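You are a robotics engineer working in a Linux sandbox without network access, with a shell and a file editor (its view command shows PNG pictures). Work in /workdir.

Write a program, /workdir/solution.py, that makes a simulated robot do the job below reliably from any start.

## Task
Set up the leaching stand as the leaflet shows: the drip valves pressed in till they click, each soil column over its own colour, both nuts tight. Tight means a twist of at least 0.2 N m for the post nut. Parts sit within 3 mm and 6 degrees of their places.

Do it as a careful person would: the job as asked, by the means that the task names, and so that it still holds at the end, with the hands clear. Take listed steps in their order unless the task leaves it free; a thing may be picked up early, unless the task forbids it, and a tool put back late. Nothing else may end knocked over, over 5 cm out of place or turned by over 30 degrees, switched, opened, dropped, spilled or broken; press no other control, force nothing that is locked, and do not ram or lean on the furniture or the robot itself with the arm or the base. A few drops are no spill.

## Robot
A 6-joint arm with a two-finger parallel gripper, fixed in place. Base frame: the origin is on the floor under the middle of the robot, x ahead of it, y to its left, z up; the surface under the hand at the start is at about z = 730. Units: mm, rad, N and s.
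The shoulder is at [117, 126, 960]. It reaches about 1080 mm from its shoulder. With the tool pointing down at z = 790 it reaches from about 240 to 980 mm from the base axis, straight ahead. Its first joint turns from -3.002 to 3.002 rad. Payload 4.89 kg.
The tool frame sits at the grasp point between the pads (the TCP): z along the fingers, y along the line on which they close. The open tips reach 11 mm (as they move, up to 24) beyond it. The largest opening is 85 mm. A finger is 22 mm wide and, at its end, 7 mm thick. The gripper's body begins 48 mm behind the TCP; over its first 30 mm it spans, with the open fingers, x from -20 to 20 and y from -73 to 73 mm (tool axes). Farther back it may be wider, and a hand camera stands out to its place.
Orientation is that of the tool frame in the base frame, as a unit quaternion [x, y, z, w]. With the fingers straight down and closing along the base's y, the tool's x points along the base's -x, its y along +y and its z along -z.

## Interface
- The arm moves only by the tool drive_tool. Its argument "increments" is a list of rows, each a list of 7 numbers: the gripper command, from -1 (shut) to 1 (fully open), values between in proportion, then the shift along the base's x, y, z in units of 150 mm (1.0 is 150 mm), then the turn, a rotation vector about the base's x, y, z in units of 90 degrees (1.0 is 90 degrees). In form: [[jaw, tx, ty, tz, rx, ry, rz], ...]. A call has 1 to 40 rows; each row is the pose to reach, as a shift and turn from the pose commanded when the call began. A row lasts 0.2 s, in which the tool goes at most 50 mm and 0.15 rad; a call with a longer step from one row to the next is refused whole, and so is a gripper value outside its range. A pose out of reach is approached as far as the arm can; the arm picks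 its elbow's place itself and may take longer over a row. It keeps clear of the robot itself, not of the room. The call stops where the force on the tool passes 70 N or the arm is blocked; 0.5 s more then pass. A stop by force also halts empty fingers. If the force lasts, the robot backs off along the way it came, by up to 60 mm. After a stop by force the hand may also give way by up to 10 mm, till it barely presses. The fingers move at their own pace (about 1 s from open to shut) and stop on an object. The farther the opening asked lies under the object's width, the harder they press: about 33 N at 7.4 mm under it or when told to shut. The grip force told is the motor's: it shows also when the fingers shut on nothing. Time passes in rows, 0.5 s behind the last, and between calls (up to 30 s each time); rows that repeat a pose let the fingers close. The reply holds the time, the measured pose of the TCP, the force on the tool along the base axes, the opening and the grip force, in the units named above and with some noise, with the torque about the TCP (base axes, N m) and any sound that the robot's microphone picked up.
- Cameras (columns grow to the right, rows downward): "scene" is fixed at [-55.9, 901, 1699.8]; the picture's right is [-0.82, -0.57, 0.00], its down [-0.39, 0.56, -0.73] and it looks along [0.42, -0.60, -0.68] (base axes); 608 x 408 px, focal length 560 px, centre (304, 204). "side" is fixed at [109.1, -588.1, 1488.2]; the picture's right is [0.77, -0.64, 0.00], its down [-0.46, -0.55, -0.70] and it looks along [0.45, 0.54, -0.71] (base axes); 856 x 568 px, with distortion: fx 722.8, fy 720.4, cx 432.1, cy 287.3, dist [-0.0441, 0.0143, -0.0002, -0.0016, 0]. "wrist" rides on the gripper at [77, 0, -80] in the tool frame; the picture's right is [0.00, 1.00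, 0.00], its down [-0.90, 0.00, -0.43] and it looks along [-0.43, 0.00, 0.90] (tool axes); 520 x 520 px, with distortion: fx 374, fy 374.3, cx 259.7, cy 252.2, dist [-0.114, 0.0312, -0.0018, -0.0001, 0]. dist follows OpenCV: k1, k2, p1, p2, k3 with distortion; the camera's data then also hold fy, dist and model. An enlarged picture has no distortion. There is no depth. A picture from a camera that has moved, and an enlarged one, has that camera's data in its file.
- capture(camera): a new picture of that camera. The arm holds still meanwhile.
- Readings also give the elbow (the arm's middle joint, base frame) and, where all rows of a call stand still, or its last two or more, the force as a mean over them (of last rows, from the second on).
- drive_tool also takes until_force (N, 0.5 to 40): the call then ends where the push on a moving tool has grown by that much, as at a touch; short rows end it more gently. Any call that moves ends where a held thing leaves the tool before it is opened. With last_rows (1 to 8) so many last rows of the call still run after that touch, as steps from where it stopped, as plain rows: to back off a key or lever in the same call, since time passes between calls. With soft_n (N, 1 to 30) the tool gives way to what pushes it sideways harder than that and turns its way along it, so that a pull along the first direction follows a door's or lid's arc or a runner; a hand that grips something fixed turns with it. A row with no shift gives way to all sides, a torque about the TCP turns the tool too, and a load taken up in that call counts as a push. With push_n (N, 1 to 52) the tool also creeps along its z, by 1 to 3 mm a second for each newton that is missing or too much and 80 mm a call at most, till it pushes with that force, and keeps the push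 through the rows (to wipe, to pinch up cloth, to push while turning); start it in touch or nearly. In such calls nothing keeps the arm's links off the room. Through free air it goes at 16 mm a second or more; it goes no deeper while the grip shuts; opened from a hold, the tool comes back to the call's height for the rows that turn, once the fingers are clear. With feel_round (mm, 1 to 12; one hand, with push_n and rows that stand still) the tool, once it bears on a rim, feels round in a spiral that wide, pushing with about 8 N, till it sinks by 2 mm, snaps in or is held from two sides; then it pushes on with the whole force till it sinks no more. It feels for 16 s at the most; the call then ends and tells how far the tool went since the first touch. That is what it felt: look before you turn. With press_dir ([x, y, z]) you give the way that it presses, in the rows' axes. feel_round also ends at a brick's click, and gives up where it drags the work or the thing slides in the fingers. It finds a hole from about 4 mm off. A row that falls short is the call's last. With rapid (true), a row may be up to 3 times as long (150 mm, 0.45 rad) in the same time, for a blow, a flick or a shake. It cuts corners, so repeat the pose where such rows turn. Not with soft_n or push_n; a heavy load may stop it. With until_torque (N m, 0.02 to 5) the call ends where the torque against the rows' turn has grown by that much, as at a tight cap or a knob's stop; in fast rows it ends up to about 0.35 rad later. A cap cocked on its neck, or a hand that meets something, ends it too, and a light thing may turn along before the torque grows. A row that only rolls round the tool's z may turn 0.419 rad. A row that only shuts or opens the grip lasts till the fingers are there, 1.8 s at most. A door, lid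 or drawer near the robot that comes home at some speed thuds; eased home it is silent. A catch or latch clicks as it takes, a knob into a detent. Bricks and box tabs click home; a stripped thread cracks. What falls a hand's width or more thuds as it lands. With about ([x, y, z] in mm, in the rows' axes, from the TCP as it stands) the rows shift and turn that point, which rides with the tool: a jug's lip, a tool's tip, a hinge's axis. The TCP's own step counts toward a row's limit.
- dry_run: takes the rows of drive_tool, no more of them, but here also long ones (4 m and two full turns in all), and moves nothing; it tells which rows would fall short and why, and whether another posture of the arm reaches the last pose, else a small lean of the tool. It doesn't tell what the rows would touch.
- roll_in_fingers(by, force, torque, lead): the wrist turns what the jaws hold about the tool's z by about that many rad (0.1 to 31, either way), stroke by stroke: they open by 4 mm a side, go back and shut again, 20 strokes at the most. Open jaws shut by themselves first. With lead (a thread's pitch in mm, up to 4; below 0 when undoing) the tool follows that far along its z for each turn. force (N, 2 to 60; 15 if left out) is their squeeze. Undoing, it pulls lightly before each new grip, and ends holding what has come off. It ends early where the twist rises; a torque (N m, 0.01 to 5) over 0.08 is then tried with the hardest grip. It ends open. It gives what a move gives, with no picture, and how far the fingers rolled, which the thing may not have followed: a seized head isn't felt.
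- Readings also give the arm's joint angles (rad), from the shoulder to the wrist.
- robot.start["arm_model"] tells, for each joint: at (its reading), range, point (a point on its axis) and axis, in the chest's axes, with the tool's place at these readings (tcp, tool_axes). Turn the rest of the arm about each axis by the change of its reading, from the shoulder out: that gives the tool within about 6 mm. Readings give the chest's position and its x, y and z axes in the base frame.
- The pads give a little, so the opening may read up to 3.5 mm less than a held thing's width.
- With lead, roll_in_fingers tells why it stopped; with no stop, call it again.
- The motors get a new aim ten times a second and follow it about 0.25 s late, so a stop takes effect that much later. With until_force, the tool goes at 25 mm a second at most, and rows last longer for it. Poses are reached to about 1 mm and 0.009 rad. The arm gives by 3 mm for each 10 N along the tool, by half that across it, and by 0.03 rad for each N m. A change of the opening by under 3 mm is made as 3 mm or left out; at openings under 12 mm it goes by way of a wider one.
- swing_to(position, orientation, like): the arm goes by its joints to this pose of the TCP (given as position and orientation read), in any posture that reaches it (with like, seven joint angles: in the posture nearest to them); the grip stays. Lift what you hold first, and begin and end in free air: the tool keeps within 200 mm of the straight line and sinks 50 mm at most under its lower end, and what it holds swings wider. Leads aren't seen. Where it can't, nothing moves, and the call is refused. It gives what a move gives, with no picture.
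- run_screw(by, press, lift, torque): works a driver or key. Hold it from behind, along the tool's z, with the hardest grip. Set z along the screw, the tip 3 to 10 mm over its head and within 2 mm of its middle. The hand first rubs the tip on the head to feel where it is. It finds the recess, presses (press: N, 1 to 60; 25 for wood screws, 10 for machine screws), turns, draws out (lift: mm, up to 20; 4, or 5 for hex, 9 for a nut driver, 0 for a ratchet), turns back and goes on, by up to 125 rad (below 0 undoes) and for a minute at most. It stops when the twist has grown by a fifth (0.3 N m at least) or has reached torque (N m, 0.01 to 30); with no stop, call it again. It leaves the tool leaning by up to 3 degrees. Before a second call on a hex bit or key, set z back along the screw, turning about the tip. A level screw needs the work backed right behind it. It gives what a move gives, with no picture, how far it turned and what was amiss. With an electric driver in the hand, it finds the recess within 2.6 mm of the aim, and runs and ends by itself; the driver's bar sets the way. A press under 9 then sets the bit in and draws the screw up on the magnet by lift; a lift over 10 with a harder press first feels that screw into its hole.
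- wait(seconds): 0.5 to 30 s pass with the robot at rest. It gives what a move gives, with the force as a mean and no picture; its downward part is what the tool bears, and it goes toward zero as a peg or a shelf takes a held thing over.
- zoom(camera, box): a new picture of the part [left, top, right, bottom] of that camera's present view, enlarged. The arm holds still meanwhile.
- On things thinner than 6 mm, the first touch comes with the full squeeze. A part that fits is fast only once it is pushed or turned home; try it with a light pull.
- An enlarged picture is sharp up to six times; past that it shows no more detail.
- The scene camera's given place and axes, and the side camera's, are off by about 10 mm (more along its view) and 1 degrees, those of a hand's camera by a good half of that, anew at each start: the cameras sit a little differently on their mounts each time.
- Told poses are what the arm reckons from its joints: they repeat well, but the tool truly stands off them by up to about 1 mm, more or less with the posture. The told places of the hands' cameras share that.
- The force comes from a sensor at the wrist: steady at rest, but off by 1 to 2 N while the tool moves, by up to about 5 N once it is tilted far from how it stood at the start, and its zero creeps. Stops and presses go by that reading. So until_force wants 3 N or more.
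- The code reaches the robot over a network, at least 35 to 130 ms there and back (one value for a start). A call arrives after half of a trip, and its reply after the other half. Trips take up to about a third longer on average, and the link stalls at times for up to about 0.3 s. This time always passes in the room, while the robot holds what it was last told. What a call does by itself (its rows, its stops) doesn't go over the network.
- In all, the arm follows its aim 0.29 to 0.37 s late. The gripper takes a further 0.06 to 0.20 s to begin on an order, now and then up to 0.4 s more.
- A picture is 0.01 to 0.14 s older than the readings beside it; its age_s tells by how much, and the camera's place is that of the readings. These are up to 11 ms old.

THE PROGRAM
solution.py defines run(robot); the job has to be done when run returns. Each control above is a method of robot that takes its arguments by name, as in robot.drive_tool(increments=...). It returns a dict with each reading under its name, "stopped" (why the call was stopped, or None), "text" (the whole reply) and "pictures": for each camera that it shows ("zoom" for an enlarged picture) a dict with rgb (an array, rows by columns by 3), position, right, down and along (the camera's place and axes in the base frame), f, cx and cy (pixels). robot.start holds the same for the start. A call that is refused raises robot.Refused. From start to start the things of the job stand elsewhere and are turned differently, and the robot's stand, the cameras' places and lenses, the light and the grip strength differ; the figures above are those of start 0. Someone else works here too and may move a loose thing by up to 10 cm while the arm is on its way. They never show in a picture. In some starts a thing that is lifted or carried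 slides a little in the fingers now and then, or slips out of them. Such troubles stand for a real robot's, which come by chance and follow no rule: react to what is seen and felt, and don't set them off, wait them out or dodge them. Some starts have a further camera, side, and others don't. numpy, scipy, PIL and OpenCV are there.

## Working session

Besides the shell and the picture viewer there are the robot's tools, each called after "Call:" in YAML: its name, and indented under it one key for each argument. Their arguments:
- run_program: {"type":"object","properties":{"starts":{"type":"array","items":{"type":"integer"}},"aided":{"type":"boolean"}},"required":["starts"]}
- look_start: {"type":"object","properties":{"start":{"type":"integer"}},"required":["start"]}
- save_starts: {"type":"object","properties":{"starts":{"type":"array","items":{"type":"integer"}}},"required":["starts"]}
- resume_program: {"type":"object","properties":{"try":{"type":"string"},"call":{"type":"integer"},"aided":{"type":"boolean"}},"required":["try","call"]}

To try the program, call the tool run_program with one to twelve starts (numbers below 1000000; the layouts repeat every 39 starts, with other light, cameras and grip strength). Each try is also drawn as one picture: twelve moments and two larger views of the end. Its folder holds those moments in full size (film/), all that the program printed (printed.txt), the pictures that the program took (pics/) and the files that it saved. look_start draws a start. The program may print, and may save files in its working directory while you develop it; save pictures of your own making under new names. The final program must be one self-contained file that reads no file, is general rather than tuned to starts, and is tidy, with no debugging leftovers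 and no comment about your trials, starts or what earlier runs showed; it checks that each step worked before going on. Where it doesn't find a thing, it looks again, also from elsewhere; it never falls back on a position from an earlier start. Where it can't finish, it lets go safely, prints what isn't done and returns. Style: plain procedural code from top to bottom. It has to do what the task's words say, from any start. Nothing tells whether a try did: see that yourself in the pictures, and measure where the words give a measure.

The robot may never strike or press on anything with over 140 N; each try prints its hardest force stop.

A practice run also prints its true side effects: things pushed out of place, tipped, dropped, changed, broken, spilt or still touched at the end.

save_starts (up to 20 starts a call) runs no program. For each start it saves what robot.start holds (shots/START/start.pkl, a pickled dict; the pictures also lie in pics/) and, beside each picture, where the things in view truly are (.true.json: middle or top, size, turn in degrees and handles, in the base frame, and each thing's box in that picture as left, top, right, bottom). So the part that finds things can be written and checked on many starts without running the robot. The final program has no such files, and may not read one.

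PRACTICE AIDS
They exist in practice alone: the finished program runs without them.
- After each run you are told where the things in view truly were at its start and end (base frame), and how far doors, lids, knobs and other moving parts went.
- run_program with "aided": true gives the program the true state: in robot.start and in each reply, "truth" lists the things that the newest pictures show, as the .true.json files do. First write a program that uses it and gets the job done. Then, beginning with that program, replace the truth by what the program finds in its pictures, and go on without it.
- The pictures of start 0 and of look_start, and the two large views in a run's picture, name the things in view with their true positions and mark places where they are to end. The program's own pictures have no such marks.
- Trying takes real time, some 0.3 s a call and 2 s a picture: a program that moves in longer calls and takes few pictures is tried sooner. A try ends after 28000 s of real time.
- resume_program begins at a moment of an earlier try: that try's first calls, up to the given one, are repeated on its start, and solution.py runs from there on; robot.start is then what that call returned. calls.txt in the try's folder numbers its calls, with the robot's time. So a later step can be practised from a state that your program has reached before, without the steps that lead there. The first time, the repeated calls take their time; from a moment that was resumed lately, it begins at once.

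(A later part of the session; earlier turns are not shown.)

```bash
cd /workdir && cat src/c_*.py src/d_*.py
```

```text
# ---------------------------------------------------------------- outlines and their fit to pictures

def crossings(shape, starts, rays, grow):
    """How far along rays, given in the shape's axes, they enter and leave each piece; one that misses leaves first."""
    start, ray = starts[:, None, :], rays[:, None, :] + 1e-7
    rods, boxes = shape["rods"], shape["boxes"]
    off = start[..., :2] - rods[:, :2]
    a = (ray[..., :2] ** 2).sum(-1)
    b = (off * ray[..., :2]).sum(-1)
    root = np.sqrt(np.maximum(b * b - a * ((off ** 2).sum(-1) - (rods[:, 2] + grow) ** 2), 0))
    bottom = (rods[:, 3] - grow - start[..., 2]) / ray[..., 2]
    top = (rods[:, 4] + grow - start[..., 2]) / ray[..., 2]
    enter = np.maximum((-b - root) / a, np.minimum(bottom, top))
    leave = np.minimum((-b + root) / a, np.maximum(bottom, top))
    if not len(boxes):
        return enter, leave
    low, high = (boxes[..., 0] - grow - start) / ray, (boxes[..., 1] + grow - start) / ray
    return np.hstack([enter, np.minimum(low, high).max(-1)]), np.hstack([leave, np.maximum(low, high).min(-1)])


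def blocked(shape, points, eye, grow):
    """Which points, given in the shape's axes, the shape hides from the eye."""
    enter, leave = crossings(shape, points, eye - points, grow)
    return (np.maximum(enter, 0) < np.minimum(leave, 1)).any(1)


def outline(thing, eye, others=()):
    """Points and tangents of the edges of a thing that can be seen from the eye."""
    shape, near = thing["shape"], to_local(thing, eye)
    flanks = shape["flanks"]
    towards = near[:2] - flanks[:, :2]
    angle = np.arctan2(towards[:, 1], towards[:, 0])
    angle += flanks[:, 4] * np.arccos(np.minimum(1, flanks[:, 3] / np.maximum(length(towards), 1e-6)))
    sides = flanks[:, :3] + flanks[:, 3:4] * np.column_stack([np.cos(angle), np.sin(angle), 0 * angle])
    points = np.vstack([shape["points"], sides])
    tangents = np.vstack([shape["tangents"], np.tile(Z, (len(sides), 1))])
    seen = ~blocked(shape, points + np.outer(np.arange(len(points)) < shape["sunk"], 4 * Z), near, -0.12)
    points, tangents = to_world(thing, points[seen]), tangents[seen] @ thing["R"].T
    for other in others:
        seen = ~blocked(other["shape"], to_local(other, points), to_local(other, eye), other.get("veil", 0.6))
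        points, tangents = points[seen], tangents[seen]
    return points, tangents


def project(view, points):
    """Pixels and depths of points."""
    local = (points - view["eye"]) @ view["axes"]
    depth = np.maximum(local[..., 2], 1.0)
    return local[..., :2] * (view["f"] / depth)[..., None] + view["centre"], depth


def in_picture(view, pixels, border=3):
    height, width = view["rgb"].shape[:2]
    return ((pixels >= border) & (pixels <= (width - 1 - border, height - 1 - border))).all(-1)


def aim_of(view, z):
    """The point at height z that the middle of the picture shows."""
    ray = view["axes"] @ np.r_[np.array(view["rgb"].shape[1::-1]) / 2 - view["centre"], view["f"]]
    return view["eye"] + ray * (z - view["eye"][2]) / ray[2]


def sample(image, pixels):
    pixels = np.asarray(pixels, np.float32)
    flat = pixels.reshape(len(pixels), -1, 2)
    values = cv2.remap(image, flat, None, cv2.INTER_LINEAR, borderMode=cv2.BORDER_REPLICATE)
    return values.reshape(pixels.shape[:-1] + image.shape[2:])


def mount_camera(view, error):
    """Sets the view's true place from the told one and the mount's error (shift and turn, camera axes)."""
    view["eye"] = view["told_eye"] + view["told_axes"] @ error[:3]
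    view["axes"] = view["told_axes"] @ spin(error[3:])


def make_view(picture, error):
    """A picture with its camera; its tones are log brightness, red against green and yellow against blue."""
    u, _, vt = np.linalg.svd(np.column_stack([picture["right"], picture["down"], picture["along"]]))
    view = {"rgb": picture["rgb"], "f": picture["f"], "centre": np.array([picture["cx"], picture["cy"]]),
            "told_eye": np.array(picture["position"], float), "told_axes": u @ vt, "veils": []}
    mount_camera(view, error)
    logs = np.log(cv2.GaussianBlur(view["rgb"].astype(np.float32), (0, 0), 0.8) + 14)
    view["tones"] = logs @ np.array([[0.33, 0.8, 0.5], [0.34, -0.8, 0.5], [0.33, 0, -1.0]], np.float32)
    steps = length(view["tones"][::4, 2:] - view["tones"][::4, :-2]) / 2
    view["grain"] = max(0.002, float(np.median(steps)))
    return view


def edges_near(view, points, tangents, reach):
    """Scans the picture across an outline, so many mm to either side. Gives the scanned points, the direction
    in space that is across the outline, and the offsets (mm) and strengths (0 to 1) of the edges met."""
    pixels, depth = project(view, points)
    along = project(view, points + tangents)[0] - pixels
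    scale = view["f"] / depth
    weight = np.minimum(length(along) / scale, 1)
    keep = in_picture(view, pixels) & (weight > 0.1)
    if "unexplained" in view and keep.any():
        keep &= sample(view["unexplained"], pixels) > 0
    if keep.sum() < 4:
        return None
    points, pixels, along, scale, weight = points[keep], pixels[keep], unit(along[keep]), scale[keep], weight[keep]
    normal = along[:, ::-1] * (1, -1)
    stride = max(1.0, reach * np.median(scale) / 16)
    half = int(reach * np.median(scale) / stride) + 3
    line = pixels[:, None] + (np.arange(-half, half + 1) * stride)[:, None] * normal[:, None]
    spread = max(1.2, 0.4 * np.median(scale))
    lanes = [sample(view["tones"], line + k * spread * along[:, None]) for k in (-1, 0, 1)]
    profile = sum(lanes) / 3
    across = length(profile[:, 2:] - profile[:, :-2]) / 2
    lengthwise = length(lanes[2] - lanes[0])[:, 2:-2] / (2 * spread) * stride
    before, here, after = across[:, :-2], across[:, 1:-1], across[:, 2:]
    clean = np.maximum(here - 1.5 * np.maximum(lengthwise - view["grain"], 0) - 0.8 * view["grain"], 0)
    strength = ((here > before) & (here >= after)) * clean / (clean + 2 * view["grain"])
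    fine = np.clip(0.5 * (before - after) / np.minimum(before - 2 * here + after, -1e-9), -0.5, 0.5)
    offsets = (np.arange(2 - half, half - 1) + fine) * (stride / scale)[:, None]
    slope = (pixels - view["centre"]) / view["f"]
    direction = np.column_stack([normal, -(normal * slope).sum(1)]) @ view["axes"].T
    return {"points": points, "direction": direction, "offsets": offsets, "strength": strength,
            "weight": weight, "pixel": 1 / scale}


def scan(thing, views, others, reach):
    """The edges near the thing's outline, for each view that shows it."""
    found = []
    for view in views:
        edges = edges_near(view, *outline(thing, view["eye"], list(others) + view["veils"]), reach)
        if edges is not None:
            found.append((view, edges))
    return found


def match(edges, moved, tolerance):
    """For each outline point, once moved across by so much: its best edge's offset, and how well that agrees."""
    width = np.hypot(tolerance, 0.7 * edges["pixel"])[:, None]
    merit = edges["strength"] * np.exp(-0.5 * ((edges["offsets"] - moved[:, None]) / width) ** 2)
    rows, best = np.arange(len(merit)), merit.argmax(1)
    return edges["offsets"][rows, best], merit[rows, best]


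def solve_step(scans, slopes, reach, stiffness, strayed):
    """The change of the unknowns that best lays the outlines on edges; slopes tell how each moves the points."""
    change = np.zeros(len(stiffness))
    for tolerance in reach * np.array([0.6, 0.45, 0.33, 0.25, 0.18]):
        normal, pull = np.diag(stiffness), -stiffness * strayed
        for (_, edges), slope in zip(scans, slopes):
            offset, merit = match(edges, slope @ change, tolerance)
            weight = merit * edges["weight"] / (0.3 + edges["pixel"] ** 2 + tolerance ** 2)
            normal = normal + slope.T @ (slope * weight[:, None])
            pull = pull + slope.T @ (weight * offset)
        change = np.linalg.solve(normal, pull)
    return change


def rigid_slopes(edges, pivot, axes):
    direction = edges["direction"]
    return np.hstack([direction @ axes, np.cross(edges["points"] - pivot, direction) @ axes])


def support(thing, views, others=()):
    """How much of the thing's outline lies on edges, from 0 to 1. What is hidden counts a little against it."""
    got = 0.0
    total = 4 + 0.2 * sum(in_picture(view, project(view, outline(thing, view["eye"])[0])[0]).sum() for view in views)
    for _, edges in scan(thing, views, others, 1.0):
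        got += match(edges, 0 * edges["weight"], 0.4)[1] @ edges["weight"]
        total += 0.8 * edges["weight"].sum()
    return got / total


def fit(thing, views, others=(), reaches=(5, 3, 1.5), play=(20, 20, 20, 0.5, 0.5, 0.5), axes=np.eye(3), pivot=None):
    """A copy of the thing, moved onto the edges in the views. Play is how far it may well be off:
    shifts along, then turns about, the given axes."""
    thing = dict(thing)
    pivot = middle(thing) if pivot is None else pivot
    strayed = np.zeros(6)
    for reach in reaches:
        scans = scan(thing, views, others, reach)
        slopes = [rigid_slopes(edges, pivot, axes) for _, edges in scans]
        change = solve_step(scans, slopes, reach, 1 / np.square(play), strayed)
        strayed += change
        shift, turn = axes @ change[:3], spin(axes @ change[3:])
        thing["p"], thing["R"] = pivot + shift + turn @ (thing["p"] - pivot), turn @ thing["R"]
        pivot = pivot + shift
    thing["support"] = support(thing, views, others)
    return thing


def calibrate(stand, views):
    """Fits the stand and the error of the camera's mount together; gives both."""
    stand, error = dict(stand), np.zeros(6)
    play = np.array([30, 30, 0.01, 1e-4, 1e-4, 0.3, 6, 6, 6, 0.012, 0.012, 0.012])
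    for reach in (14, 10, 7, 4, 2.5, 1.5, 1.2):
        scans = scan(stand, views, (), reach)
        slopes = [np.hstack([rigid_slopes(edges, stand["p"], np.eye(3)),
                             -rigid_slopes(edges, view["eye"], view["axes"])]) for view, edges in scans]
        change = solve_step(scans, slopes, reach, 1 / play ** 2, np.r_[np.zeros(6), error])
        stand["p"], stand["R"] = stand["p"] + change[:3], spin(change[5] * Z) @ stand["R"]
        error += change[6:]
        for view in views:
            mount_camera(view, error)
    stand["support"] = support(stand, views)
    return stand, error


# ---------------------------------------------------------------- search for things in pictures

HUES = {"red": (36, 13, 0.3), "orange": (62, 9, 0.45), "yellow": (82, 10, 0.45),
        "green": (155, 35, 0.15), "blue": (246, 20, 0.3), "slate": (235, 45, 0.04)}
PLANES = [*range(8), *HUES, "sleeve", "dark"]
CELL, TILE, PLAN = 2.0, 18, 400


def tint_masks(view, tones):
    """Where the given tones of a view show each tint."""
    red, yellow = tones[..., 1] - view["white"][1], tones[..., 2] - view["white"][2]
    hue, strength = np.arctan2(yellow, red) / DEG % 360, np.hypot(red, yellow)
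    masks = {tint: (np.abs(hue - mid) < play) & (strength > least) for tint, (mid, play, least) in HUES.items()}
    masks["sleeve"] = np.any([masks[colour] for colour in COLOURS], axis=0)
    masks["dark"] = (tones[..., 0] < view["white"][0] - 0.6) & (strength < 0.13)
    return masks


def tint_shares(thing, views):
    """For each tint, how often the thing's coloured spots show it; under None, how often they show their own."""
    spots, tints = to_world(thing, thing["shape"]["spots"]), thing["shape"]["tints"]
    counts, total = dict.fromkeys([None, *PLANES[8:]], 0.0), 1e-6
    for view in views if tints else ():
        pixels = project(view, spots)[0]
        inside = in_picture(view, pixels)
        masks = tint_masks(view, sample(view["tones"], pixels))
        masks[None] = np.array([masks[tint][k] for k, tint in enumerate(tints)])
        counts = {tint: counts[tint] + masks[tint][inside].sum() for tint in counts}
        total += inside.sum()
    return {tint: count / total for tint, count in counts.items()}


def explain(view, known):
    """A copy of the view with masks of the pixels that are off the known things' edges, and that these don't cover."""
    unexplained, uncovered = np.ones((2, *view["rgb"].shape[:2]), np.uint8)
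    for thing in list(known) + view["veils"]:
        points, tangents = outline(thing, view["eye"])
        strokes = project(view, np.stack([points - 2.5 * tangents, points + 2.5 * tangents], 1))[0]
        cv2.polylines(unexplained, strokes.clip(-9000, 9000).round().astype(np.int32), False, 0, 4)
        pieces = [lattice(box, 400) for box in thing["shape"]["boxes"] if "mat" not in thing["kind"]]
        pieces += [np.vstack([circle(x, y, r, z, 6)[0] for z in ends]) for x, y, r, *ends in thing["shape"]["rods"]]
        for piece in pieces:
            hull = cv2.convexHull(project(view, to_world(thing, piece))[0].clip(-9000, 9000).astype(np.int32))
            cv2.fillConvexPoly(uncovered, hull, 0)
            if is_round(thing) or thing["kind"] in ("leaflet", "fingers"):
                cv2.fillConvexPoly(unexplained, hull, 0)
    return dict(view, unexplained=unexplained, uncovered=uncovered)


def evidence(view):
    """Planes that speak for or against an edge in each of eight directions, and each tint, at each pixel.
    They are silent where known things explain the picture."""
    tones = view["tones"]
    gx, gy = cv2.Sobel(tones, -1, 1, 0, scale=0.125), cv2.Sobel(tones, -1, 0, 1, scale=0.125)
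    ones = np.ones(3, np.float32)
    along, aslant = (cv2.GaussianBlur(part @ ones, (0, 0), 1.6) for part in (gy * gy - gx * gx, -2 * gx * gy))
    power = np.hypot(along, aslant) + 1e-12
    clean = np.maximum(np.sqrt(power) - 0.6 * view["grain"], 0)
    strength = view["unexplained"] * clean / (clean + view["grain"])
    planes = [cv2.dilate(strength * np.maximum((along * cos + aslant * sin) / power, 0) ** 2, np.ones((5, 5)))
              for cos, sin, _ in circle(0, 0, 1, 0, np.pi / 8)[0][::2].tolist()]
    planes = [planes[k] - 0.5 * planes[k - 4] + 0.1 for k in range(8)]
    planes += [cv2.blur(mask.astype(np.float32), (3, 3)) for mask in tint_masks(view, tones).values()]
    weight = view["unexplained"] * np.where(view["uncovered"], 100, 35).astype(np.float32)
    return [(plane - 0.3) * weight for plane in planes]


def from_above(view, planes, corner, cell, size):
    """The planes laid onto a level grid that begins at the corner; its rows run along y, its columns along x."""
    lens = np.array([[view["f"], 0, view["centre"][0]], [0, view["f"], view["centre"][1]], [0, 0, 1]])
    warp = lens @ view["axes"].T @ np.column_stack([cell * X, cell * Y, corner - view["eye"]])
    return np.array([cv2.warpPerspective(plane, warp, tuple(size), flags=cv2.WARP_INVERSE_MAP | cv2.INTER_LINEAR)
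                     for plane in planes])


def ground_seen(views, z):
    """The corner of the area that the views look at, at height z, and its size."""
    aims = np.array([aim_of(view, z) for view in views])
    return aims.min(0) - (230, 230, 0), np.ptp(aims, axis=0)[:2] + 460


def direction_planes(steps):
    return np.round(np.arctan2(steps[..., 1], steps[..., 0]) / (np.pi / 8)).astype(int) % 8


def guess_flat(kind, views, rest, count):
    """Likely poses of a thing that rests at the given height, by the pattern of its main face."""
    shape = SHAPES[kind]
    lean = LEAFLET_LEAN if kind == "leaflet" else np.eye(3)
    points, tangents, spots = (shape[key] @ lean.T for key in ("points", "tangents", "spots"))
    face = spots[0, 2] if len(spots) else shape["boxes"][0, 2, 1]
    on_face = np.flatnonzero(np.abs(points[:, 2] - face) < 8)
    on_face = on_face[::max(1, len(on_face) // 90)]
    pivot = points[on_face].mean(0) * (1, 1, 0)
    points, tangents = np.vstack([points[on_face], spots]) - pivot, tangents[on_face]
    cell = 3.0
    rim = int(length(points[:, :2]).max() / cell) + 2
    corner, extent = ground_seen(views, rest + face)
    columns, rows = (extent / cell).astype(int)
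    total, seen = 0, 0.5
    for view in views:
        planes = evidence(view)
        aim = aim_of(view, rest + face)
        order = direction_planes(project(view, aim + circle(0, 0, 1, 0, np.pi / 8)[0][:8])[0] - project(view, aim)[0])
        layers = [planes[k] for k in order] + planes[8:] + [np.ones_like(planes[0])]
        plan = from_above(view, layers, corner - (rim * cell, rim * cell, 0), cell, (columns + 2 * rim, rows + 2 * rim))
        total, seen = total + plan[:-1], seen + plan[-1]
    fused = np.array([(plane + cv2.dilate(plane, np.ones((3, 3)))) / 2 for plane in total / seen]).astype(np.int16)
    guesses = []
    for yaw in np.arange(0, 180 if "bar" in kind else 360, 2.5) * DEG:
        turn = spin(yaw * Z)
        layers = [*direction_planes(tangents @ turn.T), *map(PLANES.index, shape["tints"])]
        score = np.zeros((rows, columns), np.int16)
        for layer, (u, v, _) in zip(layers, np.round(points @ turn.T / cell).astype(int) + rim):
            score += fused[layer, v:v + rows, u:u + columns]
        for _ in range(2):
            v, u = np.unravel_index(score.argmax(), score.shape)
            guesses.append((score[v, u], corner + (u * cell, v * cell, -face) - turn @ pivot, turn @ lean))
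            score[max(v - 15, 0):v + 15, max(u - 15, 0):u + 15] = -9999
    return best_guesses(kind, guesses, count, 0)


def best_guesses(kind, guesses, count, axis, known=()):
    """The best guesses that aren't inside known things, and differ in place or in the direction of the given axis."""
    kept = []
    for score, p, R in sorted(guesses, key=lambda guess: -guess[0]):
        thing = dict(thing_at(kind, p, R), score=score)
        near = [other for other in kept if length(middle(other) - middle(thing)) < 22]
        alike = any(other["R"][:, axis] @ R[:, axis] > 0.85 and abs(other["p"][2] - p[2]) < 6 for other in near)
        if len(near) < 4 and not alike and standoff(thing, neighbours(known, thing, 40), 0) > -5:
            kept.append(thing)
        if len(kept) == count:
            break
    return kept


@lru_cache(None)
def stencils(kind):
    """A round part's outline about its middle, as points and tangents, seen from 0 to 180 degrees off its axis."""
    part = thing_at(kind, -Z * height_of(kind) / 2)
    outlines = [outline(part, spin(aspect * DEG * Y) @ Z * 380) for aspect in range(0, 181, 5)]
    return np.array([np.array(both)[:, np.linspace(0, len(both[0]) - 1, 48).astype(int)] for both in outlines])


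@lru_cache(None)
def rest_poses(kind):
    """Axes in which a round part may stand, lie or lean, and the height of its middle in each."""
    tilts = {"cup": (48, 90), "nut": (25, 48, 90), "valve": (65, 90, 112), "vial": (68, 90), "column": (70, 90)}[kind]
    axes = [Z, -Z] + [spin(yaw * DEG * Z) @ spin(tilt * DEG * Y) @ Z for tilt in tilts
                      for yaw in range(0, 360, 12 if tilt == 90 and kind != "nut" else 24)]
    heights = [axis[2] * height_of(kind) / 2 - lowest(thing_at(kind, 0 * Z, axes_along(axis))) for axis in axes]
    return np.array(axes), np.array(heights)


def tile_scores(kind, view, plan, origin, centre):
    """The evidence for a round part in each of its rest poses, at each cell of the tile round the centre."""
    axes, heights = rest_poses(kind)
    towards = unit(view["eye"] - centre - 20 * Z + 0.01 * X)
    cosine = axes @ towards
    across = unit(towards - axes * cosine[:, None])
    frames = np.stack([across, np.cross(axes, across), axes], 1)
    stencil = stencils(kind)[np.round(np.arccos(cosine.clip(-1, 1)) / (5 * DEG)).astype(int)]
    middles = (centre + np.outer(heights, Z))[:, None]
    points = stencil[:, 0] @ frames + middles
    layers = direction_planes(project(view, points + stencil[:, 1] @ frames)[0] - project(view, points)[0])
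    shape = SHAPES[kind]
    points = np.hstack([points, (shape["spots"] - Z * height_of(kind) / 2) @ frames + middles])
    layers = np.hstack([layers, np.tile([*map(PLANES.index, shape["tints"])], (len(axes), 1)).astype(int)])
    rays = points - view["eye"]
    cells = (view["eye"] + rays * (origin[2] - view["eye"][2]) / rays[..., 2:] - origin) / CELL - TILE // 2
    cells = np.round(cells).astype(int).clip(0, PLAN - TILE)
    return sliding_window_view(plan, (TILE, TILE), (1, 2))[layers, cells[..., 1], cells[..., 0]].sum(1, dtype=np.int16)


def floors_near(known, place, reach):
    """Heights of the level tops, the table's included, on which something may rest near the place."""
    heights, covered = [], TABLE - 1
    for thing in known:
        if not is_round(thing) and tilt_of(thing["R"]) < 0.2 and thing["p"][2] < TABLE + 30:
            box = thing["shape"]["boxes"][0]
            outside = (np.abs(to_local(thing, place)) - box[:, 1])[:2].max()
            top = thing["p"][2] + box[2, 1]
            heights += [top] * int(outside < reach)
            covered = max(covered, top - 1) if outside < -reach else covered
    return [height for height in heights + [TABLE] if height > covered]


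def guess_round(kind, views, plans, known, count):
    """Likely poses of round parts of a kind, from each view's plan of evidence."""
    corner, extent = ground_seen(views, TABLE + 20)
    axes, heights = rest_poses(kind)
    telltale = sorted(set(map(PLANES.index, SHAPES[kind]["tints"]))) or list(range(8))
    guesses = []
    reach = 30 if kind == "column" else TILE
    centres = corner + [(x, y, 0) for x, y in product(*(np.arange(0, size, CELL * TILE) for size in extent))]
    in_view = [in_picture(view, project(view, centres)[0], 8) for view in views]
    for k, centre in enumerate(centres):
        showing, lively = [], 0
        for view, (plan, origin), shown in zip(views, plans, in_view):
            if shown[k]:
                u, v = ((centre - origin)[:2] / CELL).astype(int).clip(reach, PLAN - reach)
                showing.append((view, plan, origin))
                lively += (plan[telltale, v - reach:v + reach, u - reach:u + reach] > 20).sum() > 12 * len(telltale)
        for floor in floors_near(known, centre, 24) if lively > 0.3 * len(showing) else ():
            centre[2] = floor
            scores = sum(tile_scores(kind, *entry, centre) for entry in showing) / (len(showing) + 0.7)
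            for pose in np.argsort(-scores.max((1, 2)))[:4]:
                v, u = np.unravel_index(scores[pose].argmax(), (TILE, TILE))
                place = centre + ((u - TILE // 2) * CELL, (v - TILE // 2) * CELL, heights[pose])
                if scores[pose, v, u] > 0:
                    guesses.append((scores[pose, v, u], place - axes[pose] * height_of(kind) / 2, axes_along(axes[pose])))
    return best_guesses(kind, guesses, count, 2, known)


def plan_of(view):
    origin = aim_of(view, TABLE + 28) - (PLAN * CELL / 2, PLAN * CELL / 2, 0)
    return from_above(view, evidence(view), origin, CELL, (PLAN, PLAN)).astype(np.int8), origin


def neighbours(known, thing, reach):
    return [other for other in known if other is not thing and distance_to(other, middle(thing)) < reach]


def showing(views, thing, border=0):
    return [view for view in views if not is_round(thing) or in_picture(view, project(view, middle(thing))[0], border)]


def coverage(thing, views):
    """The share of the thing that is in some picture."""
    points = to_world(thing, thing["shape"]["points"])
    return np.mean(sum(in_picture(view, project(view, points)[0]).astype(int) for view in views) > 0)


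def standoff(part, known, floor=TABLE):
    """The least distance of a part from the table and other things; below zero where it would be inside them."""
    points = to_world(part, np.vstack([skin(part["kind"]), Z * height_of(part["kind"]) / 2]))
    return min([points[:, 2].min() - floor] + [distance_to(other, points).min() for other in known])


def judge(guess, views, known):
    """The guess fitted to the views, with its merit: how well its outline, tints and rest agree with them."""
    views = showing(views, guess)
    if guess["kind"] not in KIT:
        thing = fit(guess, views, known, (9, 5, 3, 1.5), (20, 20, 0.02, 1e-5, 1e-5, 0.2))
        return dict(thing, merit=thing["support"] * coverage(thing, views))
    others = neighbours(known, guess, 70 if is_round(guess) else 170)
    thing = fit(guess, views, others, (6, 3.5) if is_round(guess) else (9, 5), (20, 20, 0.05, 0.002, 0.002, 0.5))
    thing = fit(thing, views, others, (2.5, 1.5) if tilt_of(guess["R"]) < 0.05 and is_round(guess) else (5, 3, 1.5))
    shares = tint_shares(thing, views)
    if thing["kind"] == "column":
        thing["colour"] = max(COLOURS, key=shares.get)
    expected = 0.15 if thing["kind"] == "valve" and abs(thing["R"][2, 2]) > 0.9 else 0.6
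    tinted = min(1.0, 0.2 + shares[None] / expected) if thing["shape"]["tints"] else 1.0
    resting = np.clip(1.3 - abs(standoff(thing, others)) / 6, 0.3, 1)
    likely = 0.75 if thing["R"][2, 2] < -0.8 else 1.0
    return dict(thing, merit=thing["support"] * tinted * resting * likely * coverage(thing, views))


def accept(guesses, views, known, wanted, least):
    """Fits the guesses and gives the best ones that have a place of their own, as many of each kind as wanted."""
    taken = []
    for thing in sorted((judge(guess, views, known) for guess in guesses), key=lambda thing: -thing["merit"]):
        room = sum(other["kind"] == thing["kind"] for other in taken) < wanted[thing["kind"]]
        apart = all(length(middle(thing) - middle(other)) > 13 for other in taken) and standoff(thing, taken, 0) > -5
        if room and apart and thing["merit"] > least:
            taken.append(thing)
    return taken


def find_parts(views, known, wanted, lowest_merit):
    """Searches the views for so many parts of each kind: the plain ones first, then the rest in what these leave."""
    found = []
    for kinds, least in ((("valve bar", "guide bar"), 0.5), (("column", "valve", "cup"), 0.42),
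                         (KIT, 0.38), (KIT, 0.3), (KIT, 0.2)):
        short = {kind: wanted.get(kind, 0) - sum(part["kind"] == kind for part in found) for kind in kinds}
        short = {kind: count for kind, count in short.items() if count > 0}
        if not short or least < lowest_merit:
            continue
        fresh = [explain(view, known + found) for view in views]
        plans = [plan_of(view) for view in fresh] if any("bar" not in kind for kind in short) else []
        guesses = []
        for kind, count in short.items():
            if "bar" in kind:
                guesses += [guess for rest in ((12,) if least > 0.4 else (0, 25, 45))
                            for guess in guess_flat(kind, fresh, TABLE + rest, 4)]
            else:
                guesses += guess_round(kind, fresh, plans, known + found, 16 + 3 * count)
        found += accept(guesses, fresh, known + found, short, least)
    return found
```

```bash
cd /workdir && cat src/e_*.py src/f_*.py
```

```text
# ---------------------------------------------------------------- the arm, the hand and the room that they need

ARM_BASE = np.array([60.0, 0.0, 960.0])
UPPER_ARM, FOREARM, WRIST_ASIDE, WRIST_LINK, HAND_LENGTH = 425.0, 392.0, 134.0, 100.0, 242.0
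JOINT_RANGES = np.array([(-2.0, 2.0), (-1.2, 1.8), (0.3, 2.72), (-0.9, 4.55), (0.35, 2.8), (-2.97, 2.97)])
CAMERA_PLACE = np.array([77.0, 0.0, -80.0])
CAMERA_AXES = np.array([[0, 1, 0], [-0.9027, 0, -0.4303], [-0.4303, 0, 0.9027]]).T
GROUND_CORNER, GROUND_SIZE = np.array([100, -800]), np.array([1200, 1600])
MARGINS = (1, 2, 4, 8, 16, 60)
ROOMY, WIDE, ARM_WIDE = 3, 4, 5


def posture(p, R):
    """For tool poses: the joint angles, their least margin to the ends of their ranges, and points along the arm."""
    p, R = np.reshape(p, (-1, 3)), np.reshape(R, (-1, 3, 3))
    tool_x, tool_z = R[..., 0], R[..., 2]
    wrist = p - HAND_LENGTH * tool_z - ARM_BASE
    base = np.arctan2(wrist[:, 1], wrist[:, 0]) - np.arcsin(WRIST_ASIDE / np.maximum(length(wrist[:, :2]), 135))
    ahead = np.column_stack([np.cos(base), np.sin(base), 0 * base])
    aside = np.cross(Z, ahead)
    pitch = np.arctan2(-(tool_z * ahead).sum(1), -tool_z[:, 2])
    link = np.cos(pitch)[:, None] * ahead - np.outer(np.sin(pitch), Z)
    knuckle = wrist - WRIST_LINK * link
    out, up = (knuckle * ahead).sum(1), knuckle[:, 2]
    bend = np.arccos(((out ** 2 + up ** 2 - UPPER_ARM ** 2 - FOREARM ** 2) / (2 * UPPER_ARM * FOREARM)).clip(-1, 1))
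    lift = np.arctan2(out, up) - np.arctan2(FOREARM * np.sin(bend), UPPER_ARM + FOREARM * np.cos(bend))
    swing = np.arccos((tool_z * aside).sum(1).clip(-1, 1))
    roll = np.arctan2((tool_x * np.cross(link, tool_z)).sum(1), -(tool_x * link).sum(1))
    joints = np.column_stack([base, lift, bend, lift + bend - pitch, swing, roll])
    margin = np.minimum(joints - JOINT_RANGES[:, 0], JOINT_RANGES[:, 1] - joints).min(1)
    elbow = UPPER_ARM * (np.sin(lift)[:, None] * ahead + np.outer(np.cos(lift), Z))
    chain = [elbow, knuckle - WRIST_ASIDE * aside, knuckle, wrist]
    points = [a + share * (b - a) for a, b in zip(chain, chain[1:]) for share in (0.5, 0.75, 1.0)]
    return joints, margin, np.stack(points, 1) + ARM_BASE


def tool_poses(joints):
    """The tool's places and axes for rows of joint angles."""
    base, lift, bend, wrist, swing, roll = joints.T[..., None]
    ahead = np.cos(base) * X + np.sin(base) * Y
    aside = np.cross(Z, ahead)
    link = np.cos(lift + bend - wrist) * ahead - np.sin(lift + bend - wrist) * Z
    tool_z = np.cos(swing) * aside + np.sin(swing) * np.cross(aside, link)
    tool_x = np.sin(roll) * np.cross(link, tool_z) - np.cos(roll) * link
    p = ARM_BASE + WRIST_ASIDE * aside + WRIST_LINK * link + HAND_LENGTH * tool_z
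    for size, angle in ((UPPER_ARM, lift), (FOREARM, lift + bend)):
        p = p + size * (np.sin(angle) * ahead + np.cos(angle) * Z)
    return p, np.stack([tool_x, np.cross(tool_z, tool_x), tool_z], -1)


def tool_tilt(R):
    return np.arccos((-R[..., 2, 2]).clip(-1, 1))


def strain(p, R, headroom):
    """A cost of tool poses for leaning and for nearing the arm's limits, there and so far above."""
    margin = np.minimum(posture(p, R)[1], posture(p + headroom * Z, R)[1])
    cost = (tool_tilt(R) / (45 * DEG)) ** 2 + np.maximum(0.25 - margin, 0) * 4
    return np.where(margin > 0.06, cost, np.inf)


def tip_reach(width):
    """How far the fingertips reach beyond the grasp point at this opening."""
    return np.sqrt(57.5 ** 2 - (width / 2 - 5.7) ** 2) - 33


def finger_boxes(width):
    """The pads, their backs, the knuckles and the links at this opening, in the tool's axes."""
    half, tip = width / 2, tip_reach(width)
    boxes = [(11, half, half + 7.5, tip - 38, tip), (8, half + 7, half + 13.5, tip - 42, tip - 6),
             (14.5, half + 2, half + 30, tip - 60, tip - 41), (19.5, 0, 55 + half / 3, -105, min(tip - 58, -44))]
    return np.reshape([(-x, x, *sorted((side * y0, side * y1)), z0, z1)
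                       for x, y0, y1, z0, z1 in boxes for side in (-1, 1)], (-1, 3, 2))


@lru_cache(None)
def hand_points(opening, shut):
    """Points all over the hand and the room that its pads sweep as they shut to the given width.
    The fourth column is the first of the margins that suits a point's spacing."""
    boxes = finger_boxes(opening)
    boxes[:2, 2, 1] = tip_reach(shut)
    boxes[0, 1, 1], boxes[1, 1, 0] = -shut / 2, shut / 2
    fine = np.vstack([lattice(box, step) for box, step in zip(boxes, (5.5, 5.5, 7.5, 7.5))])
    body = [(-32, 32, -40, 40, -105, -78), (-55, -28, -24, 24, -125, -82), (69, 97, -14, 14, -109, -79),
            (40, 70, -12, 12, -126, -98)]
    coarse = np.vstack([lattice(box, 15) for box in [*boxes[4:], *np.reshape(body, (-1, 3, 2))]]
                       + [circle(0, 0, 39 if z > -170 else 45, z, 15)[0] for z in range(-220, -100, 15)])
    return np.vstack([np.insert(fine, 3, 0, 1), np.insert(coarse, 3, ROOMY, 1)])


@lru_cache(80)
def tops_of(kind, place, axes):
    """The cells of the ground under a thing, and the height of its top over each."""
    thing = thing_at(kind, place, np.reshape(axes, (3, 3)))
    corners = to_world(thing, skin(kind))[:, :2] - GROUND_CORNER
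    low, high = np.clip([corners.min(0) - 2, corners.max(0) + 3], 0, GROUND_SIZE).astype(int)
    cells = np.mgrid[low[0]:high[0], low[1]:high[1]].reshape(2, -1)
    starts = to_local(thing, np.insert(cells.T + GROUND_CORNER, 2, 0, 1))
    enter, leave = crossings(thing["shape"], starts, thing["R"][2:], 0)
    return tuple(cells), np.where(enter < leave, leave, 0).max(1)


def relief(things, floor=TABLE):
    """Maps of the height of what is highest over each mm of the table, widened by each of the margins."""
    maps = np.full((len(MARGINS), *GROUND_SIZE), floor, np.float32)
    for thing in things:
        cells, tops = tops_of(thing["kind"], tuple(thing["p"]), tuple(thing["R"].flat))
        maps[-1][cells] = np.maximum(maps[-1][cells], tops)
    for level, more in enumerate(np.diff([0, *MARGINS])):
        form = cv2.MORPH_RECT if level == ARM_WIDE else cv2.MORPH_ELLIPSE
        maps[level] = cv2.dilate(maps[level - 1], cv2.getStructuringElement(form, (2 * more + 1, 2 * more + 1)))
    return maps


def height_over(maps, level, points):
    cells = (points[..., :2] - (GROUND_CORNER - 0.5)).astype(int).clip(0, GROUND_SIZE - 1)
    return points[..., 2] - maps[level, cells[..., 0], cells[..., 1]]


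def air_under(p, R, hand, maps, level):
    """For tool poses: how far the hand could sink before it meets the map of the given margin, or the arm its map."""
    points = hand[:, :3] @ R.transpose(0, 2, 1) + p[:, None]
    gaps = height_over(maps, np.maximum(level, hand[:, 3].astype(int)), points) - hand[:, 3]
    return np.minimum(gaps.min(1), height_over(maps, ARM_WIDE, posture(p, R)[2]).min(1) - MARGINS[ARM_WIDE])


def crowding(p, R, hand, maps):
    """A cost of tool poses for coming near things, there or on the way straight down to them."""
    costs, free = np.full(len(p), np.inf), np.arange(len(p))
    for points, level, cost in ((hand[hand[:, 2] > 5], 0, np.inf), (hand, 0, 4), (hand, 1, 2), (hand, 2, 0.6), (hand, 3, 0)):
        free = free[air_under(p[free], R[free], points, maps, level) > 1.0]
        costs[free] = cost
    return costs


# ---------------------------------------------------------------- plans for grasping, releasing and pushing

# For round parts: the radius and the span along the axis of what the pads take, and how far down the pads may reach.
GRIPS = {"vial": (15, 2, 55, (17, 23, 29, 35, 41)), "valve": (10, 16, 32, (8, 10.5, 13, 16.5, 20, 24)),
         "nut": (13.4, 5, 15, (-3, 0, 3)), "column": (12, 8, 83, (20, 35, 48, 54, 60, 66)),
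         "cup": (18, 10, 40, (5, 11, 17, 23))}
# The height of each part's origin on the stand, and the heights over that at which it enters and at which it is let go.
SEATS = {"vial": (9, 13, 0), "valve bar": (VALVE_SHOULDER, 83, 0), "valve": (68, 16, 8.5),
         "guide bar": (GUIDE_SHOULDER, 20, 0), "nut": (145, 10, 5.5), "column": (102, 43, 0), "cup": (175, 10, 0)}
STROKE = 24.0


def seat_of(stand, kind, x, raised=0.0):
    return dict(thing_at(kind, to_world(stand, (x, 0, SEATS[kind][0] + raised)), stand["R"]), station=x, cost=0.0)


def grip_width(kind):
    return 2 * GRIPS[kind][0] if kind in GRIPS else np.ptp(SHAPES[kind]["boxes"][0, 1])


def turns_of(thing):
    """The axes in which a part looks as it does now."""
    return np.array([thing["R"] @ spin(angle * DEG * Z) for angle in range(0, 360, 10 if is_round(thing) else 180)])


@lru_cache(None)
def holds(kind):
    """Ways to hold a part: the tool's places and axes in the part's axes, and a cost for how insecure each is."""
    tip = tip_reach(grip_width(kind))
    if kind not in GRIPS:
        ways = [((x, 0, tip + low), DOWN, abs(x) / 20 + max(low, 0) / 3)
                for x in (0, -15, 15, -30, 30, -55, 55) for low in (-2.5, 0, 2, 4)]
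        return [np.array(column) for column in zip(*ways)]
    radius, bottom, top, lows = GRIPS[kind]
    pad = np.array([(x, 0, z) for x in (-11, 11) for z in (tip - 38, tip)])
    line = np.outer(np.arange(bottom + 0.25, top, 0.5), Z)
    palm = lattice([(-20, 20), (0, 0), (-60, -41)], 4)
    ways = []
    for slant, low in product(np.arange(-165, 181, 15) * DEG, lows):
        R = spin(slant * Y) @ DOWN
        corners = pad @ R.T
        forward = 1 if R[0, 2] > 0 else -1
        centred = 11 * abs(np.cos(slant)) + 13 * abs(np.sin(slant))
        for beyond in sorted({min(centred, limit) for limit in (radius - 5, radius - 2.8, centred)}):
            along = low - corners[:, 2].min() if abs(slant) < 110 * DEG else top + bottom - low - corners[:, 2].max()
            p = np.array([forward * (beyond - (forward * corners[:, 0]).max()), 0, along])
            touch = (line - p) @ R
            contact = 0.5 * np.sum((np.abs(touch[:, 0]) < 11) & (touch[:, 2] < tip) & (touch[:, 2] > tip - 38))
            share = contact / min(top - bottom, 26)
            if share > 0.45 and distance_to(thing_at(kind, 0 * Z), p + palm @ R.T).min() > 0:
                ways.append((p, R, 3 * max(1 - share, 0) + 0.25 * max(9 - beyond, 0) + 0.002 * (top - low)))
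    return [np.array(column) for column in zip(*ways)]


def grasps(part, maps):
    """Free grasps of a part, roughly from the best on: each with its cost, hold, tool pose and opening."""
    width = grip_width(part["kind"])
    places, axes, insecurity = holds(part["kind"])
    turns = turns_of(dict(part, R=axes_along(part["R"][:, 2])) if is_round(part) else part)
    hold, turn, play = np.reshape(np.meshgrid(range(len(places)), range(len(turns)), (18, 11, 7)), (3, -1))
    p, R = part["p"] + (turns[turn] @ places[hold, :, None])[..., 0], turns[turn] @ axes[hold]
    askew = np.abs(R[:, 2, 1])
    prior = strain(p, R, 120) + insecurity[hold] + 40 / play ** 2 + 12 * askew ** 2
    prior[(tool_tilt(R) > 64 * DEG) | (askew * 2 * width > play)] = np.inf
    order = np.argsort(prior)[:np.isfinite(prior).sum()]
    for first in range(0, len(order), 120):
        batch, found = order[first:first + 120], []
        for opening in width + np.unique(play):
            some = batch[width + play[batch] == opening]
            costs = prior[some] + crowding(p[some], R[some], hand_points(opening, width), maps)
            found += [{"cost": cost, "bound": prior[batch[0]], "hold": hold[k], "p": p[k], "R": R[k], "opening": opening}
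                      for k, cost in zip(some, costs) if cost < np.inf]
        yield from sorted(found, key=lambda grasp: grasp["cost"])


def best_release(place, axes, goals, maps):
    """The best tool pose that brings a part to one of the goals, given the tool's place and axes in the part's axes."""
    width = grip_width(goals[0]["kind"])
    turns = np.array([turns_of(goal) for goal in goals])
    owner = np.repeat(range(len(goals)), turns.shape[1])
    p = np.array([goal["p"] for goal in goals])[owner] + np.vstack(turns @ place)
    R = np.vstack(turns @ axes)
    prior = strain(p, R, 110) + np.array([goal["cost"] for goal in goals])[owner]
    batch = np.flatnonzero(np.isfinite(prior) & (tool_tilt(R) < 80 * DEG) & (np.abs(R[:, 2, 1]) < 0.1))
    best = {"cost": np.inf}
    for play in (14, 7) if len(batch) else ():
        costs = prior[batch] + 15 / play ** 2 + crowding(p[batch], R[batch], hand_points(width + play, width), maps)
        if costs.min() < best["cost"]:
            k = batch[costs.argmin()]
            best = {"cost": costs.min(), "p": p[k], "R": R[k], "opening": width + play, "goal": goals[owner[k]]}
    return best


def plan_move(part, goals, maps):
    """The best grasp of a part together with its release at one of the goals, and their cost."""
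    places, axes, _ = holds(part["kind"])
    best, releases = {"cost": np.inf}, {}
    for grasp in grasps(part, maps) if goals else ():
        if grasp["bound"] + 0.15 > best["cost"]:
            break
        hold = grasp["hold"]
        if grasp["cost"] + 0.15 < best["cost"]:
            if hold not in releases:
                releases[hold] = best_release(places[hold], axes[hold], goals, maps)
            if grasp["cost"] + releases[hold]["cost"] < best["cost"]:
                best = {"cost": grasp["cost"] + releases[hold]["cost"], "grasp": grasp, "release": releases[hold]}
    return best


def open_ground(maps, places, reach):
    """For places on level ground: how far, up to the reach, nothing stands higher round them."""
    radii = np.arange(8.0, reach, 8)
    clear = [(height_over(maps, ROOMY, places[:, None] + circle(0, 0, r, MAT + 1, 12)[0]) > 0).all(1) for r in radii]
    return 8.0 * np.cumprod(clear, axis=0).sum(0)


def resting_places(kind, mats, maps):
    """Poses on free patches of the mats, or of the table between them, in which a part is easily taken up again."""
    corners = np.vstack([to_world(mat, lattice(mat["shape"]["boxes"][0], 400)) for mat in mats])
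    spots = lattice([*zip(corners.min(0)[:2] + 60, corners.max(0)[:2] - 45), (0, 0)], 15)
    floors = -height_over(maps, 0, spots[:, None] + lattice([(-40, 40), (-40, 40), (0, 0)], 8))
    spots[:, 2] = floors.max(1)
    spots = spots[(np.ptp(floors, axis=1) < 1) & (spots[:, 2] < TABLE + MAT + 1)]
    costs = (150 - open_ground(maps, spots, 150)) / 40 + np.abs(length(spots[:, :2]) - 660) / 120
    goals = []
    for _ in range(min(3, len(spots))):
        spot, cost = spots[costs.argmin()], costs.min()
        costs[length(spots - spot) < 70] += 9
        if kind in ("vial", "cup", "nut"):
            goals.append(dict(thing_at(kind, spot), cost=cost))
        for turn in np.arange(-150, 181, 30) * DEG if kind in GRIPS else ():
            axis = spin(turn * Z) @ unit(-spot * (1, 1, 0))
            place = spot + GRIPS[kind][0] * Z - axis * height_of(kind) / 2
            goals.append(dict(thing_at(kind, place, axes_along(axis)), cost=cost + 3 + 0.4 * turn ** 2))
    return goals


def plan_push(part, things, maps):
    """A level stroke of one finger that pushes a hemmed-in part toward open ground."""
    best, floor = {"cost": np.inf}, lowest(part)
    body = to_world(part, skin(part["kind"])) - middle(part)
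    near = neighbours(things, part, 90)
    for way in circle(0, 0, 1, 0, np.pi / 24)[0]:
        scrape = -min(standoff(dict(part, p=part["p"] + way * gone + 3 * Z), near) for gone in (4, 8, 16, STROKE, 36))
        if scrape > 4:
            continue
        aside, start = np.cross(Z, way), middle(part) * (1, 1, 0) + floor * Z
        prior = max(scrape, 0) / 2 - open_ground(maps, start[None] + STROKE * way, 48)[0] / 8
        for opening in (14, 41, 70):
            ways = list(product(np.arange(-12, 12.1, 1.5), (-1, 1), (-1, 1), (3, 10)))
            lanes = np.array([lane for lane, *_ in ways])
            rear = np.where(np.abs(body @ aside - lanes[:, None]) < 10, body @ way, 0).min(1)
            p = np.array([start + (lane + finger * (opening / 2 + 4)) * aside + (tip_reach(opening) + rise) * Z
                          for lane, finger, _, rise in ways]) + np.outer(rear - 15, way)
            R = np.array([np.column_stack([facing * way, -facing * aside, -Z]) for _, _, facing, _ in ways])
            costs = prior + strain(p, R, 120) + (lanes / 9) ** 2 + [rise / 7 for *_, rise in ways]
            worst = np.zeros(len(ways))
            for gone in np.linspace(0, STROKE + 4, 5):
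                free = np.flatnonzero(costs + worst < best["cost"])
                worst[free] = np.maximum(worst[free], crowding(p[free] + gone * way, R[free], hand_points(opening, opening), maps))
            k = (costs + worst).argmin()
            if costs[k] + worst[k] < best["cost"]:
                best = {"cost": costs[k] + worst[k], "p": p[k], "R": R[k], "opening": opening, "way": way}
    return best
```

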